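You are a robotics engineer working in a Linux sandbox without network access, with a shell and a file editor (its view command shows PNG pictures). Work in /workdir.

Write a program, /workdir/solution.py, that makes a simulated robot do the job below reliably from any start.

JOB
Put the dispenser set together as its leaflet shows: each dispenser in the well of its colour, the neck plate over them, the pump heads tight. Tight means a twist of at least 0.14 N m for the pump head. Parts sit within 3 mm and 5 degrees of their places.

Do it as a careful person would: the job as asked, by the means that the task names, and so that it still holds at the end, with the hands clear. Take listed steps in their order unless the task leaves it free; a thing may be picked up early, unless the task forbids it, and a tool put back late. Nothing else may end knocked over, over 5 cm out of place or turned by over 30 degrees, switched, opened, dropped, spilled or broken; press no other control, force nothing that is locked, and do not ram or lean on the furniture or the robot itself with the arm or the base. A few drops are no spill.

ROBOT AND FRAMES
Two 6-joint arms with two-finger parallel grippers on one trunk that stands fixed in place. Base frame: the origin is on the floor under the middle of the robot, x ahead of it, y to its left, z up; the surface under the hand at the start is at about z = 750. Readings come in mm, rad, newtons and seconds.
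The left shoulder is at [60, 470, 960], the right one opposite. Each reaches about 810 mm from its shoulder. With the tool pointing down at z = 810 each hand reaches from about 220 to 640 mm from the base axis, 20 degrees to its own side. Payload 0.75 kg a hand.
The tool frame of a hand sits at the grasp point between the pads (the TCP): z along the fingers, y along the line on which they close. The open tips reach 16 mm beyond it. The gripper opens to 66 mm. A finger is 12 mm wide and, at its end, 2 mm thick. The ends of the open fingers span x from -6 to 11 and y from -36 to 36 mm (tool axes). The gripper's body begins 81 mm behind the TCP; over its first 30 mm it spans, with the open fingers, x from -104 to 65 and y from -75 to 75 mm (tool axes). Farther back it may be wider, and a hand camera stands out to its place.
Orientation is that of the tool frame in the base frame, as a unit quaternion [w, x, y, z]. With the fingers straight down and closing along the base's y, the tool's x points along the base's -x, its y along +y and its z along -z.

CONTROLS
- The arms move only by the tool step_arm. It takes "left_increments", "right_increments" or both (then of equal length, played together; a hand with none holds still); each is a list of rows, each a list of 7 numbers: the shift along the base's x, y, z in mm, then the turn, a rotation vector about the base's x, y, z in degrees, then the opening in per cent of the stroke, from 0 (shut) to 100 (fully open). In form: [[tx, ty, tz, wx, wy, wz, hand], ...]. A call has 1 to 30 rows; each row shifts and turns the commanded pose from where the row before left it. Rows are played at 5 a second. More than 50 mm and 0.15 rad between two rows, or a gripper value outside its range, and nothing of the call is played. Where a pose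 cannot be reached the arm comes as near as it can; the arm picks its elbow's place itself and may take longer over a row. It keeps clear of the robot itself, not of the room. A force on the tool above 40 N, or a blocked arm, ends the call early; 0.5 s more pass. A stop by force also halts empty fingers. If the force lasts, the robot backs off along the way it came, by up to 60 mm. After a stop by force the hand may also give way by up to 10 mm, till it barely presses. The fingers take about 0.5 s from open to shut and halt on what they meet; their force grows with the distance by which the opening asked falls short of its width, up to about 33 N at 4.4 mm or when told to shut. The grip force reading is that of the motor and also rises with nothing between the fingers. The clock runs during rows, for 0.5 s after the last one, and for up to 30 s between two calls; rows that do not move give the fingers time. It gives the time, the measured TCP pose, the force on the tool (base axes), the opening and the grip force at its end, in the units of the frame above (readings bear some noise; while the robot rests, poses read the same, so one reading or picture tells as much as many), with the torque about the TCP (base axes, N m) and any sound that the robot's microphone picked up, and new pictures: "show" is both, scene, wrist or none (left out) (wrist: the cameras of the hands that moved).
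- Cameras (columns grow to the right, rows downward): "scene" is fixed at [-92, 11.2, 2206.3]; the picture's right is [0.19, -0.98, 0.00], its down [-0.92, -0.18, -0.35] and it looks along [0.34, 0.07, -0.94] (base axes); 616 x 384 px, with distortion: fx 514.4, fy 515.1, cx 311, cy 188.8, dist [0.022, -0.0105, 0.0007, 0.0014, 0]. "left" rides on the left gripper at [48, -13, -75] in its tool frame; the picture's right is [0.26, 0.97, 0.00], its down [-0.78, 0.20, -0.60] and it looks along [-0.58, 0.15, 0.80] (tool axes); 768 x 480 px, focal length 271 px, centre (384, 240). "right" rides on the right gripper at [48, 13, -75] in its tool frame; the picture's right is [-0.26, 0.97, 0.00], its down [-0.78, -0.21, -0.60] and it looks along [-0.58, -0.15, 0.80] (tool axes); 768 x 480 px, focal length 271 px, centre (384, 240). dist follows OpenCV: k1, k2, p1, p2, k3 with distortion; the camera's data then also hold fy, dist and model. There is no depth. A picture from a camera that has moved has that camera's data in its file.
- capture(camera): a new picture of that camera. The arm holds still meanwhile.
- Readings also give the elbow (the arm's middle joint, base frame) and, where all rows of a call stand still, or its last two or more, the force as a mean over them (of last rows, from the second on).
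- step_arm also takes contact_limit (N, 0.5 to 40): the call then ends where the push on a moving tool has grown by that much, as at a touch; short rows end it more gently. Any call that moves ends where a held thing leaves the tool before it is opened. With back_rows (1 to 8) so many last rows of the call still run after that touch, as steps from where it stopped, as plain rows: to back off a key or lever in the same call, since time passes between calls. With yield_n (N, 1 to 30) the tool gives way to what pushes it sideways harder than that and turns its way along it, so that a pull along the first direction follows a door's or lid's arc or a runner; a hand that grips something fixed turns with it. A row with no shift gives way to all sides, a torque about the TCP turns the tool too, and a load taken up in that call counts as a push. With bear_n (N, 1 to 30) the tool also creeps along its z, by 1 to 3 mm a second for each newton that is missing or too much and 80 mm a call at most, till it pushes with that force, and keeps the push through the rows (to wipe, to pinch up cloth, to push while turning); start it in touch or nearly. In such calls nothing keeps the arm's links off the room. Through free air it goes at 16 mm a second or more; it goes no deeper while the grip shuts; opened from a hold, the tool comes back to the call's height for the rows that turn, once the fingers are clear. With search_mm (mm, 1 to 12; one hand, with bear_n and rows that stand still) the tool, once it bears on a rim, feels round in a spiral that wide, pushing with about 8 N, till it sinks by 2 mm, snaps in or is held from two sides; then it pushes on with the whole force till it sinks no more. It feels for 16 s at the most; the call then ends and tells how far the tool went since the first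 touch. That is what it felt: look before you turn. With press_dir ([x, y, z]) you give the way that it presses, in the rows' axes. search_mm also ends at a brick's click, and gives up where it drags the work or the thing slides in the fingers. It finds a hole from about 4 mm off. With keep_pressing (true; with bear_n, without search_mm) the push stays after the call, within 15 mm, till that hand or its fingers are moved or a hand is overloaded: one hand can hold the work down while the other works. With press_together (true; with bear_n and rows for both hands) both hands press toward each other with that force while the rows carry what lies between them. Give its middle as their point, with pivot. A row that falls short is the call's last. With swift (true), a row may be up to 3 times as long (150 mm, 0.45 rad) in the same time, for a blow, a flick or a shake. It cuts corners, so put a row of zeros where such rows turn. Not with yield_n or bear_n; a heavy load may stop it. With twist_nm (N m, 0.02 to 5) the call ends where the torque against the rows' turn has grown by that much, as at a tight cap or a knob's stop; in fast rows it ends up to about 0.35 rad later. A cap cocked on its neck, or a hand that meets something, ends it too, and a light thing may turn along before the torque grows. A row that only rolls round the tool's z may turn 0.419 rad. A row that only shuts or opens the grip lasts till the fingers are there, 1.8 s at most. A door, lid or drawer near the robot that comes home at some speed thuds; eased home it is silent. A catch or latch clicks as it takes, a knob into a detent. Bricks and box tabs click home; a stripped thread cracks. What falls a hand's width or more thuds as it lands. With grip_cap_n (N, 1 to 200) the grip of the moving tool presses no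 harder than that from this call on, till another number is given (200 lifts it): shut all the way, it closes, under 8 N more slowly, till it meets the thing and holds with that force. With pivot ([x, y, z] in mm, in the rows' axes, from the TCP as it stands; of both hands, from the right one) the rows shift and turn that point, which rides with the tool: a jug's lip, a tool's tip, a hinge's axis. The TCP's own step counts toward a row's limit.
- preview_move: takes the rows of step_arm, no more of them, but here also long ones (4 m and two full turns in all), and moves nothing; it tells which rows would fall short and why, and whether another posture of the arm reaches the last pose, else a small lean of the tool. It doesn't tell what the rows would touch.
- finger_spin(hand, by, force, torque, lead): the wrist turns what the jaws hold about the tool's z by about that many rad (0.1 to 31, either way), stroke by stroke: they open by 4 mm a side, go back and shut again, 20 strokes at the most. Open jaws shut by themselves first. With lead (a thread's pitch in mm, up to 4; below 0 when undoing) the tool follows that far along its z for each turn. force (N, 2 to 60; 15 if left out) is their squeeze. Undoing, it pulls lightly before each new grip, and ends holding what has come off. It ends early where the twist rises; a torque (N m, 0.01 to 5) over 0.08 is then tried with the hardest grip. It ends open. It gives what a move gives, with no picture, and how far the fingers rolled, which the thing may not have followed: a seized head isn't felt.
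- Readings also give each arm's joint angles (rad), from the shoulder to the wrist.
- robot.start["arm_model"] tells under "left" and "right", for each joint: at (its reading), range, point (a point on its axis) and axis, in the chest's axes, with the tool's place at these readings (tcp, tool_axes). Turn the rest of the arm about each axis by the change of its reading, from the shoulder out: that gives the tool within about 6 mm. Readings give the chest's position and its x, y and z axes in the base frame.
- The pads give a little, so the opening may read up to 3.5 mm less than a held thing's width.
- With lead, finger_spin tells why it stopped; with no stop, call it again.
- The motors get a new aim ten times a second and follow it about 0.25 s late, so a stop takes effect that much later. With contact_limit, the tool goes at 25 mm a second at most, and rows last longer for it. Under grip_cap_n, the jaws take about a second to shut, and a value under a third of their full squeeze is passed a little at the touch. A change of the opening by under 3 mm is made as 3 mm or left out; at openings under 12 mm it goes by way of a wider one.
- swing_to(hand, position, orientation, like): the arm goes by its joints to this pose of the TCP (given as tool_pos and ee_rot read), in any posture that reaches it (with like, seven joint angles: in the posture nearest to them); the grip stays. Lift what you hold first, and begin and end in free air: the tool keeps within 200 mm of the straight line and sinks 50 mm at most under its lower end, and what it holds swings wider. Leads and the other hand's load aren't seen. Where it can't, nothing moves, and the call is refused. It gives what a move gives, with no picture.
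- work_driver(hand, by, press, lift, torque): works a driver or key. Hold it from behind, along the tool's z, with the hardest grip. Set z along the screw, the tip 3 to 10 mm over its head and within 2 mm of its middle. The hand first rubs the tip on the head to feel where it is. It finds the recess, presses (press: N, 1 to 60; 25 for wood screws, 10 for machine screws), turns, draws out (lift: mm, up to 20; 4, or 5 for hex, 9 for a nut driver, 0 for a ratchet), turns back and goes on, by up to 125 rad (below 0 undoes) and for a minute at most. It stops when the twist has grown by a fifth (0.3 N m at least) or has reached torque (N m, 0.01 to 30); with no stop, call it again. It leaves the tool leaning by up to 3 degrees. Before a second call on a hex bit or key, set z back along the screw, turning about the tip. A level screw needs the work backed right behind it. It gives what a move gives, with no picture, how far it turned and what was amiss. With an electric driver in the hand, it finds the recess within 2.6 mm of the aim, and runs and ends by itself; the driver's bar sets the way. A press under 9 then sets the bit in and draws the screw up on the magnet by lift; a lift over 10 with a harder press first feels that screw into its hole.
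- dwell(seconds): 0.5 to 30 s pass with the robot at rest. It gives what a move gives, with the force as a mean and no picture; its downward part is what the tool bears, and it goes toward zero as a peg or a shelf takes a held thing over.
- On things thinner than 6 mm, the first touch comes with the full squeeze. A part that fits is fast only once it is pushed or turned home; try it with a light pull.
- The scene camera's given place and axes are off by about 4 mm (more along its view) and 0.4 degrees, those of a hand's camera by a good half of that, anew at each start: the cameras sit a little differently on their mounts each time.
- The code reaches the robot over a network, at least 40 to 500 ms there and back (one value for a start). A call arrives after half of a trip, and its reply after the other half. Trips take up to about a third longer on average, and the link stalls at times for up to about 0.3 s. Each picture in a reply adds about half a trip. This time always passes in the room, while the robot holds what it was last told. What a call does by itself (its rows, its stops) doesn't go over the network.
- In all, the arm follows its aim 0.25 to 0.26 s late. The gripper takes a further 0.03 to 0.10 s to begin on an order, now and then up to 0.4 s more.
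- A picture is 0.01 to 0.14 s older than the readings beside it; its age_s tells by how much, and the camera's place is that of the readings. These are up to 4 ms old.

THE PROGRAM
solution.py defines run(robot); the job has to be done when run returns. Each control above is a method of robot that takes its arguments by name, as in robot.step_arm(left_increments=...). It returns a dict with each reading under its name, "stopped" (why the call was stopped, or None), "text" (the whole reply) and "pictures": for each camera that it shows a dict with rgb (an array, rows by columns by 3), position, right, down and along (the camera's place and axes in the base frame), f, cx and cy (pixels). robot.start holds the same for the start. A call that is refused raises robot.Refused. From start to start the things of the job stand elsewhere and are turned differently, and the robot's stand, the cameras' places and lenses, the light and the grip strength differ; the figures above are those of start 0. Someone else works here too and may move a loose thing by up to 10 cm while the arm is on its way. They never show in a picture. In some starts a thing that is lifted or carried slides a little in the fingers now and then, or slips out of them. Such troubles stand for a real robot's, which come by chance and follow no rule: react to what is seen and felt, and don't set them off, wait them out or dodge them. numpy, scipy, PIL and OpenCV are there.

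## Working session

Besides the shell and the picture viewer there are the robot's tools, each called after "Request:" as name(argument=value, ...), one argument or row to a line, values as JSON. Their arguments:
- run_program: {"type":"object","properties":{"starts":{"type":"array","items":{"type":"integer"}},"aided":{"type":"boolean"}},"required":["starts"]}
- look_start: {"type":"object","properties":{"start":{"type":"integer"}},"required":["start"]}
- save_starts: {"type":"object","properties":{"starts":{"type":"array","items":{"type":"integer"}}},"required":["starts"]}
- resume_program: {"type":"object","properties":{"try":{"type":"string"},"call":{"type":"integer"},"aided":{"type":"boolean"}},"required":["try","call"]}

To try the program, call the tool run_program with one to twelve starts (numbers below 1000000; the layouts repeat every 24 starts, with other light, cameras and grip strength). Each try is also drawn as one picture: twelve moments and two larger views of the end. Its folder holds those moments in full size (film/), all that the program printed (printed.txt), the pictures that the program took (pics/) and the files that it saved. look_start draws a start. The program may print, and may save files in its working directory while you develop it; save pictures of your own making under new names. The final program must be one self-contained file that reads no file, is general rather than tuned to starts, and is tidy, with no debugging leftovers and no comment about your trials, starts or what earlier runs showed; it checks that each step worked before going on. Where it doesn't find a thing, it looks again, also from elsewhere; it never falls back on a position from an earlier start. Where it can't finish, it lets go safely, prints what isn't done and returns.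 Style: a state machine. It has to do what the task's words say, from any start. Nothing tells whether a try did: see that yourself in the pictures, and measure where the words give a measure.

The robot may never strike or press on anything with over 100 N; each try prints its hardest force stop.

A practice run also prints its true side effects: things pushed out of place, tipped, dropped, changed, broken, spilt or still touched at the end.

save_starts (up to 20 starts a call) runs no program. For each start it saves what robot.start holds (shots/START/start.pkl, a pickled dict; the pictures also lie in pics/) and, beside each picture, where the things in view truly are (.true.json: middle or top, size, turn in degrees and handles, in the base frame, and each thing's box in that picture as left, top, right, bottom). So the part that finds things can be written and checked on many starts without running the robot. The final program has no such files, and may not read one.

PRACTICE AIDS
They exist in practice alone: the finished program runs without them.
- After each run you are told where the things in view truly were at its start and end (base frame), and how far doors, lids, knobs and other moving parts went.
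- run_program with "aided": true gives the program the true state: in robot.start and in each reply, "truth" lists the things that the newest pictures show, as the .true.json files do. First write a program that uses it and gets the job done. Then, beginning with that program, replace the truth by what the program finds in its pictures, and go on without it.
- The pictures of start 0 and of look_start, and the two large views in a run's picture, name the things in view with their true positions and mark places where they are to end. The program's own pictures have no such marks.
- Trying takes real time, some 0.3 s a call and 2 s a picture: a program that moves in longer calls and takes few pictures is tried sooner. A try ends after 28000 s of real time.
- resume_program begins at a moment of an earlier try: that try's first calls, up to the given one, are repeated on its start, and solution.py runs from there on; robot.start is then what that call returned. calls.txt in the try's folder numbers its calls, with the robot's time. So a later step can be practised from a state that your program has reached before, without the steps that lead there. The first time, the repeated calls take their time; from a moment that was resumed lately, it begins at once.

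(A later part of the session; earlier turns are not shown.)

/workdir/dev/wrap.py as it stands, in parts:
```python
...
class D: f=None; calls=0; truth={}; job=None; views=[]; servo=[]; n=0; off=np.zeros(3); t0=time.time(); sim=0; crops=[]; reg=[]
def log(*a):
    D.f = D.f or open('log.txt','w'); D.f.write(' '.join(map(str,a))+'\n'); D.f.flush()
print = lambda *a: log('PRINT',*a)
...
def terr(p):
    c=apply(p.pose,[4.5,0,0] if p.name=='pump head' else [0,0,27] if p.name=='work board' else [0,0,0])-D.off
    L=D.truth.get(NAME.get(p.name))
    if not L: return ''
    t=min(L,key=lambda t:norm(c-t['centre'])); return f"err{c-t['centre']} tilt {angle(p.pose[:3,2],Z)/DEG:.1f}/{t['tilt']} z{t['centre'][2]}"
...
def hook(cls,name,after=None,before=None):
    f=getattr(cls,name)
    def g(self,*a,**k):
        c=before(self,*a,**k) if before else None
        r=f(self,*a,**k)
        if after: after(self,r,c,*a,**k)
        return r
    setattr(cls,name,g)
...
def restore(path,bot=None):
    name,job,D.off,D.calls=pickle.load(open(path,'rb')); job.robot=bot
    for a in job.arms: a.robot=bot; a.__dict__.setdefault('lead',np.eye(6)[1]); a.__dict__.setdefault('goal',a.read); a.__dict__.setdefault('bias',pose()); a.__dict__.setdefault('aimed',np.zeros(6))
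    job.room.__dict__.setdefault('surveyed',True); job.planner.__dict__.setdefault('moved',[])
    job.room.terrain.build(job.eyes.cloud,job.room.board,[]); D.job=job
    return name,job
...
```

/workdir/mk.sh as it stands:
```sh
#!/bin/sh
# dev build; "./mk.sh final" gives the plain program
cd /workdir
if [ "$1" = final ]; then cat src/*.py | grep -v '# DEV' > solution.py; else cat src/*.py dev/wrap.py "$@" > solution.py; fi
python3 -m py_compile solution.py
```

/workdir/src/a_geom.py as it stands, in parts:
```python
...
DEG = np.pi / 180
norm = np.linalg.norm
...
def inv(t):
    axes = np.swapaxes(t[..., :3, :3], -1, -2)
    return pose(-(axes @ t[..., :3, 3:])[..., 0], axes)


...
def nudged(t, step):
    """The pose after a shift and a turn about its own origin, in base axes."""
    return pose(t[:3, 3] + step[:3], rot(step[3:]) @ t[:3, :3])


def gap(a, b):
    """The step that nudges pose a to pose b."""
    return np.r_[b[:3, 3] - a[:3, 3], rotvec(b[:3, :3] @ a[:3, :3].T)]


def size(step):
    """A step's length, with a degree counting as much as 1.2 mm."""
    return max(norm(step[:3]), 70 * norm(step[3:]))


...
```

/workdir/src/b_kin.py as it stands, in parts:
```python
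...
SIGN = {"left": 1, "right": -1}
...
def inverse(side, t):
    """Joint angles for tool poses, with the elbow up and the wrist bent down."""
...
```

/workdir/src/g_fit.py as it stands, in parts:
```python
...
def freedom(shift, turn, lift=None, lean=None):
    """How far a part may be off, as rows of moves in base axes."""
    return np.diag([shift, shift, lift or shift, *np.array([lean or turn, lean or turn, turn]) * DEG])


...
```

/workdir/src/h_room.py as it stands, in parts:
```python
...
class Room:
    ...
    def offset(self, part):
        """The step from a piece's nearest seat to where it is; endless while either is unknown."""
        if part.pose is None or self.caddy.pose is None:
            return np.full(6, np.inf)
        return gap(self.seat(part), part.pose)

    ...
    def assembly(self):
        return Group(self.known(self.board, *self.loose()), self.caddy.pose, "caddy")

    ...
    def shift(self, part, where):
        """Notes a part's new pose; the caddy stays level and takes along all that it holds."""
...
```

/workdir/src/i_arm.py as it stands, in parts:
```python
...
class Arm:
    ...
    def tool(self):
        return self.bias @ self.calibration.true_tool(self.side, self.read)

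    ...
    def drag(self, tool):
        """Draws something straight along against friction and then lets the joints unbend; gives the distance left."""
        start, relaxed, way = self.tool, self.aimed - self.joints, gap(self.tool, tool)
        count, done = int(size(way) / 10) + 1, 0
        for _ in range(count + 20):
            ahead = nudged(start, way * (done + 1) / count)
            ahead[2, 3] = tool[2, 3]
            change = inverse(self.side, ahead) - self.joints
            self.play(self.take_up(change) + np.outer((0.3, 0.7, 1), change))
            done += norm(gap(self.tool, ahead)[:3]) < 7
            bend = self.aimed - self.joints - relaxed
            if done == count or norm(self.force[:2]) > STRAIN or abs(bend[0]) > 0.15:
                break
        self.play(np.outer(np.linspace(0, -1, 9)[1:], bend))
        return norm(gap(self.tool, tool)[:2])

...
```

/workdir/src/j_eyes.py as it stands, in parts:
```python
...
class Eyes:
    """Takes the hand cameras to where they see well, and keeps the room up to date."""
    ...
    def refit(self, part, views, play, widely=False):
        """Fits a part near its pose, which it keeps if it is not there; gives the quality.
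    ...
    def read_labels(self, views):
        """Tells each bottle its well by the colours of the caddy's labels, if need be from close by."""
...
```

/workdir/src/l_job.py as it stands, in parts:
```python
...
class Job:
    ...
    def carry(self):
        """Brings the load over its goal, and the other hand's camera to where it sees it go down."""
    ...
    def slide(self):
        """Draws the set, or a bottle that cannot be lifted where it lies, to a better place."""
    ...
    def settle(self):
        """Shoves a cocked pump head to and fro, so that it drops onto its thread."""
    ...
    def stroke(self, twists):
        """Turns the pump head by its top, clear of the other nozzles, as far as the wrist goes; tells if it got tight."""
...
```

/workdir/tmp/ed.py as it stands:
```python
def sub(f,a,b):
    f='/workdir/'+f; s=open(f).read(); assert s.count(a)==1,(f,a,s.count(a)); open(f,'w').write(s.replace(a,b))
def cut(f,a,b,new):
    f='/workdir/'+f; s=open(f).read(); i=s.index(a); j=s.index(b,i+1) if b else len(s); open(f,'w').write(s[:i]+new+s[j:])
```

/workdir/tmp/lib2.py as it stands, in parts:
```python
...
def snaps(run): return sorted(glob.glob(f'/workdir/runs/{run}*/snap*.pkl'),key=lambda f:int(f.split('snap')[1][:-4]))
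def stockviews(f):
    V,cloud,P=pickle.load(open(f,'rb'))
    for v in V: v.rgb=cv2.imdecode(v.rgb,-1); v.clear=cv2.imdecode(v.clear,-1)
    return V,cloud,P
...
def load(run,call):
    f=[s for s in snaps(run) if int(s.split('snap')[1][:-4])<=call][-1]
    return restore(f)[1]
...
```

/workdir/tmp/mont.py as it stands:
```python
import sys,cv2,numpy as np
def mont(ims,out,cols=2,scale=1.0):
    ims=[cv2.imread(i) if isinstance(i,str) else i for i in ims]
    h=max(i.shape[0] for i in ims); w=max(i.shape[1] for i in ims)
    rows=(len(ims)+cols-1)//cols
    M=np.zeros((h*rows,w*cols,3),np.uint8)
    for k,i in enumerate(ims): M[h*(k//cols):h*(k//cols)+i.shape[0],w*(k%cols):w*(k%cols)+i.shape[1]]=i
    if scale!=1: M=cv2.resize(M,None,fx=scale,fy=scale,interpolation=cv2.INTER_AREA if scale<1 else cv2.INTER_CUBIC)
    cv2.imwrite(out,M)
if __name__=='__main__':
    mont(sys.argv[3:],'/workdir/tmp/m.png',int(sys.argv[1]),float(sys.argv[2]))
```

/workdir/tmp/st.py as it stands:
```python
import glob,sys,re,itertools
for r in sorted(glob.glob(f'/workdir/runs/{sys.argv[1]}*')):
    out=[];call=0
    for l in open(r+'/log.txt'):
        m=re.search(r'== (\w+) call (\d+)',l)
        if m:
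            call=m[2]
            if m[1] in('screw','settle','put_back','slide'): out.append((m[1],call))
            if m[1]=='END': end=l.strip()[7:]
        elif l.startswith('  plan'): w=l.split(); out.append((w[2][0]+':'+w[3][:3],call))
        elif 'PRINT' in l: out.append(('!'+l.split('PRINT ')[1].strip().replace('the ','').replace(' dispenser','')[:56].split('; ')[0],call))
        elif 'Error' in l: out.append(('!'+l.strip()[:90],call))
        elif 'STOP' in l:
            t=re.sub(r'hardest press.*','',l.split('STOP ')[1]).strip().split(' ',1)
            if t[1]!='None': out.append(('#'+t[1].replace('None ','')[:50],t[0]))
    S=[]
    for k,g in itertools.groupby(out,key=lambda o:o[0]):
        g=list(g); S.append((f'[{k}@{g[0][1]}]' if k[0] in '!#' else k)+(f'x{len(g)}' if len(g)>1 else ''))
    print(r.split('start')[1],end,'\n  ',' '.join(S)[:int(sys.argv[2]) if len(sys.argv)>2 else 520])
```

```bash
cd /workdir && rm -f tmp/DUMP && cat >> dev/wrap.py <<'E'
hook(Job,'stroke',lambda s,r,c,*a: log(f'\n  stroke tight {r} o{c} z{s.room.offset(s.pump)[2]:.1f}'),lambda s,*a:round(s.room.offset(s.pump)[2],1))
hook(Job,'screw',lambda s,r,c: log(f'  screwed z{s.room.offset(s.pump)[2]:.1f}',terr(s.pump)))
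hook(Arm,'drag',lambda s,r,c,t: log(f'   drag {s.side[0]} {c[1]:.0f}mm calls {D.calls-c[0]} left {r:.1f}'),lambda s,t:(D.calls,size(gap(s.tool,t))))
E
cat > tmp/fake.py <<'E'
exec(open('/workdir/tmp/lib2.py').read())
class Fake:
    class Refused(Exception): pass
    def __init__(s,job): s.T={a.side:a.read for a in job.arms}; s.o={a.side:a.opening for a in job.arms}; s.job=job
    def step_arm(s,**k):
        (key,rows),=k.items(); sd=key.split('_')[0]
        for r in rows:
            assert norm(r[:3])<50 and norm(r[3:6])*DEG<.15,r
            s.T[sd]=nudged(s.T[sd],np.r_[r[:3],np.array(r[3:6])*DEG]); s.o[sd]=r[6]*.66 or s.w
        q=inverse(sd,s.T[sd]); q[[0,3,5]]*=-SIGN[sd]; D.calls+=1
        return {sd+'_joint angles':np.insert(q,2,0),sd+'_tool_pos':s.T[sd][:3,3],sd+'_contact_force':np.zeros(3),sd+'_ft_torque':np.zeros(3),sd+'_opening':s.o[sd],'stopped':None}
def fake(run,state,k=0):
    f=[f for f in snaps(run) if pickle.load(open(f,'rb'))[0]==state][k]
    job=restore(f)[1]; bot=Fake(job); job.robot=bot
    for a in job.arms: a.robot=bot; a.look=lambda:None
    job.eyes.confirm=job.eyes.inspect=lambda *a:None
    return job,bot
E
cat > tmp/x.py <<'E'
exec(open('/workdir/tmp/fake.py').read())
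job,bot=fake('029_start69','slide'); bot.w=58; print(job.slide())
job,bot=fake('029_start69','screw',1); bot.w=17; print(job.stroke([])); bot.w=28; print(job.settle())
job,bot=fake('029_start70','carry',6); print(job.move.part.name,job.carry(),(job.arms[1].tool@job.arms[1].mount)[:3,3])
# relocation of a loaded caddy, and labels
r='028_start60'; fs=sorted(glob.glob(f'/workdir/runs/02[78]*/stock*.pkl')); print(len(fs),[f.split('runs/')[1] for f in fs if int(f.split('stock')[1][:-4])>400][:12])
E
python3 tmp/x.py 2>&1 | cut -c1-330 | tail -32
```

```text
== slide call 473 sim 0 real 1 cpu 1
Traceback (most recent call last):
  File "/workdir/tmp/x.py", line 2, in <module>
    job,bot=fake('029_start69','slide'); bot.w=58; print(job.slide())
                                                         ~~~~~~~~~^^
  File "/workdir/dev/wrap.py", line 32, in g
    c=before(self,*a,**k) if before else None
      ~~~~~~^^^^^^^^^^^^^
  File "/workdir/dev/wrap.py", line 54, in b
    pickle.dump((name,job,D.off,D.calls),open(f'snap{D.calls}.pkl','wb')); cal.views,cal.features,cal.links,job.room.terrain.field=keep
    ~~~~~~~~~~~^^^^^^^^^^^^^^^^^^^^^^^^^^^^^^^^^^^^^^^^^^^^^^^^^^^^^^^^^^
AttributeError: Can't get local object 'fake.<locals>.<lambda>'
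```

```bash
cd /workdir && rm -f snap*.pkl && python3 - <<'E'
s=open('/workdir/tmp/fake.py').read()
s=s.replace("class Fake:","pickle=types.SimpleNamespace(load=pickle.load,dump=lambda *a:None)\nos.chdir('/tmp')\nclass Fake:")
open('/workdir/tmp/fake.py','w').write(s)
E
python3 tmp/x.py 2>&1 | cut -c1-330 | tail -32
```

```text
   glide l 8mm to [379.6  78.  928. ] calls 1 left 0.1 dF [0. 0. 0.] o40.8 #836
   glide l 45mm to [379.6  78.  883. ] calls 4 left 0.2 dF [0. 0. 0.] o40.8 #840
   glide l 6mm to [382.9  82.5 882.9] calls 2 left 0.1 dF [0. 0. 0.] o34.8 #843
   glide l 11mm to [376.2  73.5 882.9] calls 2 left 0.1 dF [0. 0. 0.] o34.8 #845
   glide l 6mm to [379.6  78.  882.9] calls 2 left 0.2 dF [0. 0. 0.] o34.8 #847
   glide l 50mm to [379.5  78.  932.9] calls 3 left 0.9 dF [0. 0. 0.] o34.8 #850
   glide l 15mm to [379.7  77.8 948.7] calls 1 left 0.8 dF [0. 0. 0.] o34.8 #851
State.CHOOSE
== carry call 423 sim 0 real 2 cpu 2
   glide r 8mm to [ 270. -400. 1080.] calls 0 left 8.1 dF [0. 0. 0.] o66.0 #424
   glide r 8mm to [ 270. -400. 1080.] calls 0 left 8.1 dF [0. 0. 0.] o66.0 #424
Traceback (most recent call last):
  File "/workdir/tmp/x.py", line 4, in <module>
    job,bot=fake('029_start70','carry',6); print(job.move.part.name,job.carry(),(job.arms[1].tool@job.arms[1].mount)[:3,3])
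                                                                    ~~~~~~~~~^^
  File "/workdir/dev/wrap.py", line 33, in g
    r=f(self,*a,**k)
  File "/workdir/src/l_job.py", line 98, in carry
    arm.travel(self.over_goal(stops[0] + RUN_UP))
    ~~~~~~~~~~^^^^^^^^^^^^^^^^^^^^^^^^^^^^^^^^^^^
  File "/workdir/src/i_arm.py", line 226, in travel
    self.follow(postures)
    ~~~~~~~~~~~^^^^^^^^^^
  File "/workdir/src/i_arm.py", line 178, in follow
    self.play(np.outer([*shares[1:], 1], change))
    ~~~~~~~~~^^^^^^^^^^^^^^^^^^^^^^^^^^^^^^^^^^^^
  File "/workdir/dev/wrap.py", line 33, in g
    r=f(self,*a,**k)
  File "/workdir/src/i_arm.py", line 82, in play
    reply = self.robot.step_arm(**{self.side + "_increments": np.array(rows[start:start + 30]).tolist()})
  File "<string>", line 11, in step_arm
AttributeError: 'Fake' object has no attribute 'w'
```

```bash
cd /workdir && sed -i 's/^class Fake:/class Fake:\n    w=41/' tmp/fake.py && cat > tmp/x.py <<'E'
exec(open('/workdir/tmp/fake.py').read())
D.f=open('/dev/null','w')
job,bot=fake('029_start69','slide'); bot.w=58; print(job.slide(),job.room.caddy.place,job.move.goal[:3,3])
job,bot=fake('029_start69','screw',1); bot.w=17; print(job.stroke([]))
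job,bot=fake('029_start70','carry',6); print(job.move.part.name,job.carry(),(job.arms[1].tool@job.arms[1].mount)[:3,3],job.move.goal[:3,3])
fs=[f for f in sorted(glob.glob(f'/workdir/runs/02[78]*/stock*.pkl')) if int(f.split('stock')[1][:-4])>400]
Eyes.look_at=lambda s,p,arm=None,count=2:[]
R=np.random.default_rng(0)
for f in fs[::max(len(fs)//6,1)][:7]:
    run=f.split('/')[-2]; c=int(f.split('stock')[1][:-4]); V,cloud,P=stockviews(f); job=load(run,c+1); room=job.room
    if room.caddy.pose is None: continue
    q0=job.eyes.refit(room.caddy,V,freedom(4,4)); true=room.caddy.pose; out=[]
    for k in range(2):
        room.shift(room.caddy,nudged(true,R.uniform(-1,1,6)*[70,70,0,0,0,.4])); t=time.time()
        q=job.eyes.refit(room.caddy,V,freedom(5,4),widely=True); out.append(f'q{q:.2f} err {size(gap(true,room.caddy.pose)):.1f} {time.time()-t:.0f}s')
    print(run,c,len(V),len(room.assembly().parts),f'{q0:.2f}',out); room.shift(room.caddy,true)
job.eyes.read_labels(V); print(job.eyes.label_merit)
E
python3 tmp/x.py 2>&1 | cut -c1-230 | tail -32
```

```text
State.CHOOSE [486.1  -5.6 776.4] [388.4  24.3 776.5]
False
Traceback (most recent call last):
  File "/workdir/tmp/x.py", line 5, in <module>
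    job,bot=fake('029_start70','carry',6); print(job.move.part.name,job.carry(),(job.arms[1].tool@job.arms[1].mount)[:3,3],job.move.goal[:3,3])
                                                                    ~~~~~~~~~^^
  File "/workdir/dev/wrap.py", line 33, in g
    r=f(self,*a,**k)
  File "/workdir/src/l_job.py", line 102, in carry
    self.eyes.examine(arm.other, apply(self.move.goal, part.RIM), screens, [(low @ arm.mount)[:3, 3]], margin=45)
    ~~~~~~~~~~~~~~~~~^^^^^^^^^^^^^^^^^^^^^^^^^^^^^^^^^^^^^^^^^^^^^^^^^^^^^^^^^^^^^^^^^^^^^^^^^^^^^^^^^^^^^^^^^^^^
  File "/workdir/src/j_eyes.py", line 49, in examine
    eyes += [view.eye for view in views]
             ^^^^^^^^
AttributeError: 'NoneType' object has no attribute 'eye'
```

```bash
cd /workdir && sed -i 's/a.look=lambda:None/a.look=lambda a=a:types.SimpleNamespace(eye=a.tool[:3,3])/' tmp/fake.py && cat > tmp/y.py <<'E'
exec(open('/workdir/tmp/fake.py').read())
job,bot=fake('029_start69','slide'); bot.w=58; a=job.move.arm; print(a.tool[:3,3],(job.move.goal@inv(a.hold))[:3,3]); print(job.slide(),job.room.caddy.place,job.move.goal[:3,3])
for s in D.servo[:14]: print(s[0],s[2][0]*100,s[3][:3,3],s[8])
E
python3 tmp/y.py 2>&1 | cut -c1-160 | tail -24
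```

```text
[451.2  66.  788.3] [375.7 102.1 788. ]
== slide call 473 sim 0 real 0 cpu 1
   drag l 84mm calls 30 left 82.7
   glide l 50mm to [439.1  84.  849.9] calls 4 left 0.6 dF [0. 0. 0.] o66.0 #508
   glide l 45mm to [439.1  84.6 894.8] calls 2 left 2.9 dF [0. 0. 0.] o66.0 #510
State.CHOOSE [486.1  -5.6 776.4] [388.4  24.3 776.5]
474 [ 0.1 -5.2  5.  -4.  -0.5  7.4] [439.7  62.1 804.4] drag
475 [-0.   5.2 -2.  -0.1 -0.   0. ] [439.2  62.4 781.5] drag
476 [ 0.  -5.5  2.6 -0.2 -0.2  0.2] [439.3  62.5 804.2] drag
477 [-0.   5.3 -2.2  0.1 -0.  -0.1] [439.2  62.4 781.5] drag
478 [ 0.  -5.5  2.6 -0.2 -0.2  0.2] [439.3  62.5 804.2] drag
479 [-0.   5.3 -2.2  0.1 -0.  -0.1] [439.2  62.4 781.5] drag
480 [ 0.  -5.5  2.6 -0.2 -0.2  0.2] [439.3  62.5 804.2] drag
481 [-0.   5.3 -2.2  0.1 -0.  -0.1] [439.2  62.4 781.5] drag
482 [ 0.  -5.5  2.6 -0.2 -0.2  0.2] [439.3  62.5 804.2] drag
483 [-0.   5.3 -2.2  0.1 -0.  -0.1] [439.2  62.4 781.5] drag
484 [ 0.  -5.5  2.6 -0.2 -0.2  0.2] [439.3  62.5 804.2] drag
485 [-0.   5.3 -2.2  0.1 -0.  -0.1] [439.2  62.4 781.5] drag
486 [ 0.  -5.5  2.6 -0.2 -0.2  0.2] [439.3  62.5 804.2] drag
487 [-0.   5.3 -2.2  0.1 -0.  -0.1] [439.2  62.4 781.5] drag
```

```bash
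cd /workdir && cat > tmp/e.py <<'E'
exec(open('/workdir/tmp/ed.py').read())
f='src/i_arm.py'
sub(f,"ahead[2, 3] = tool[2, 3]","ahead[2, 3] = max(tool[2, 3], self.tool[2, 3] - 1)")
sub(f,"done += norm(gap(self.tool, ahead)[:3]) < 7","done += norm(gap(self.tool, ahead)[:2]) < 7")
E
python3 tmp/e.py; ./mk.sh; python3 tmp/x.py 2>&1 | cut -c1-230 | tail -32
```

```text
State.CHOOSE [388.3  24.8 776.4] [388.4  24.3 776.5]
False
neck plate State.LOWER [171.9 141.8 986.2] [408.4  94.4 860.8]
027_start49 1012 14 5 0.63 ['q0.48 err 37.5 7s', 'q0.41 err 35.4 7s']
027_start52 512 14 3 0.64 ['q0.65 err 0.2 5s', 'q0.64 err 0.1 5s']
027_start55 629 14 5 0.68 ['q0.69 err 0.1 7s', 'q0.69 err 0.1 7s']
027_start57 444 12 4 0.64 ['q0.64 err 0.1 6s', 'q0.64 err 0.1 6s']
027_start58 675 12 1 0.78 ['q0.77 err 0.2 2s', 'q0.76 err 0.2 2s']
028_start61 561 14 4 0.66 ['q0.66 err 0.0 7s', 'q0.66 err 0.0 7s']
(np.float64(0.907493838714126), (0, 1, 2))
```

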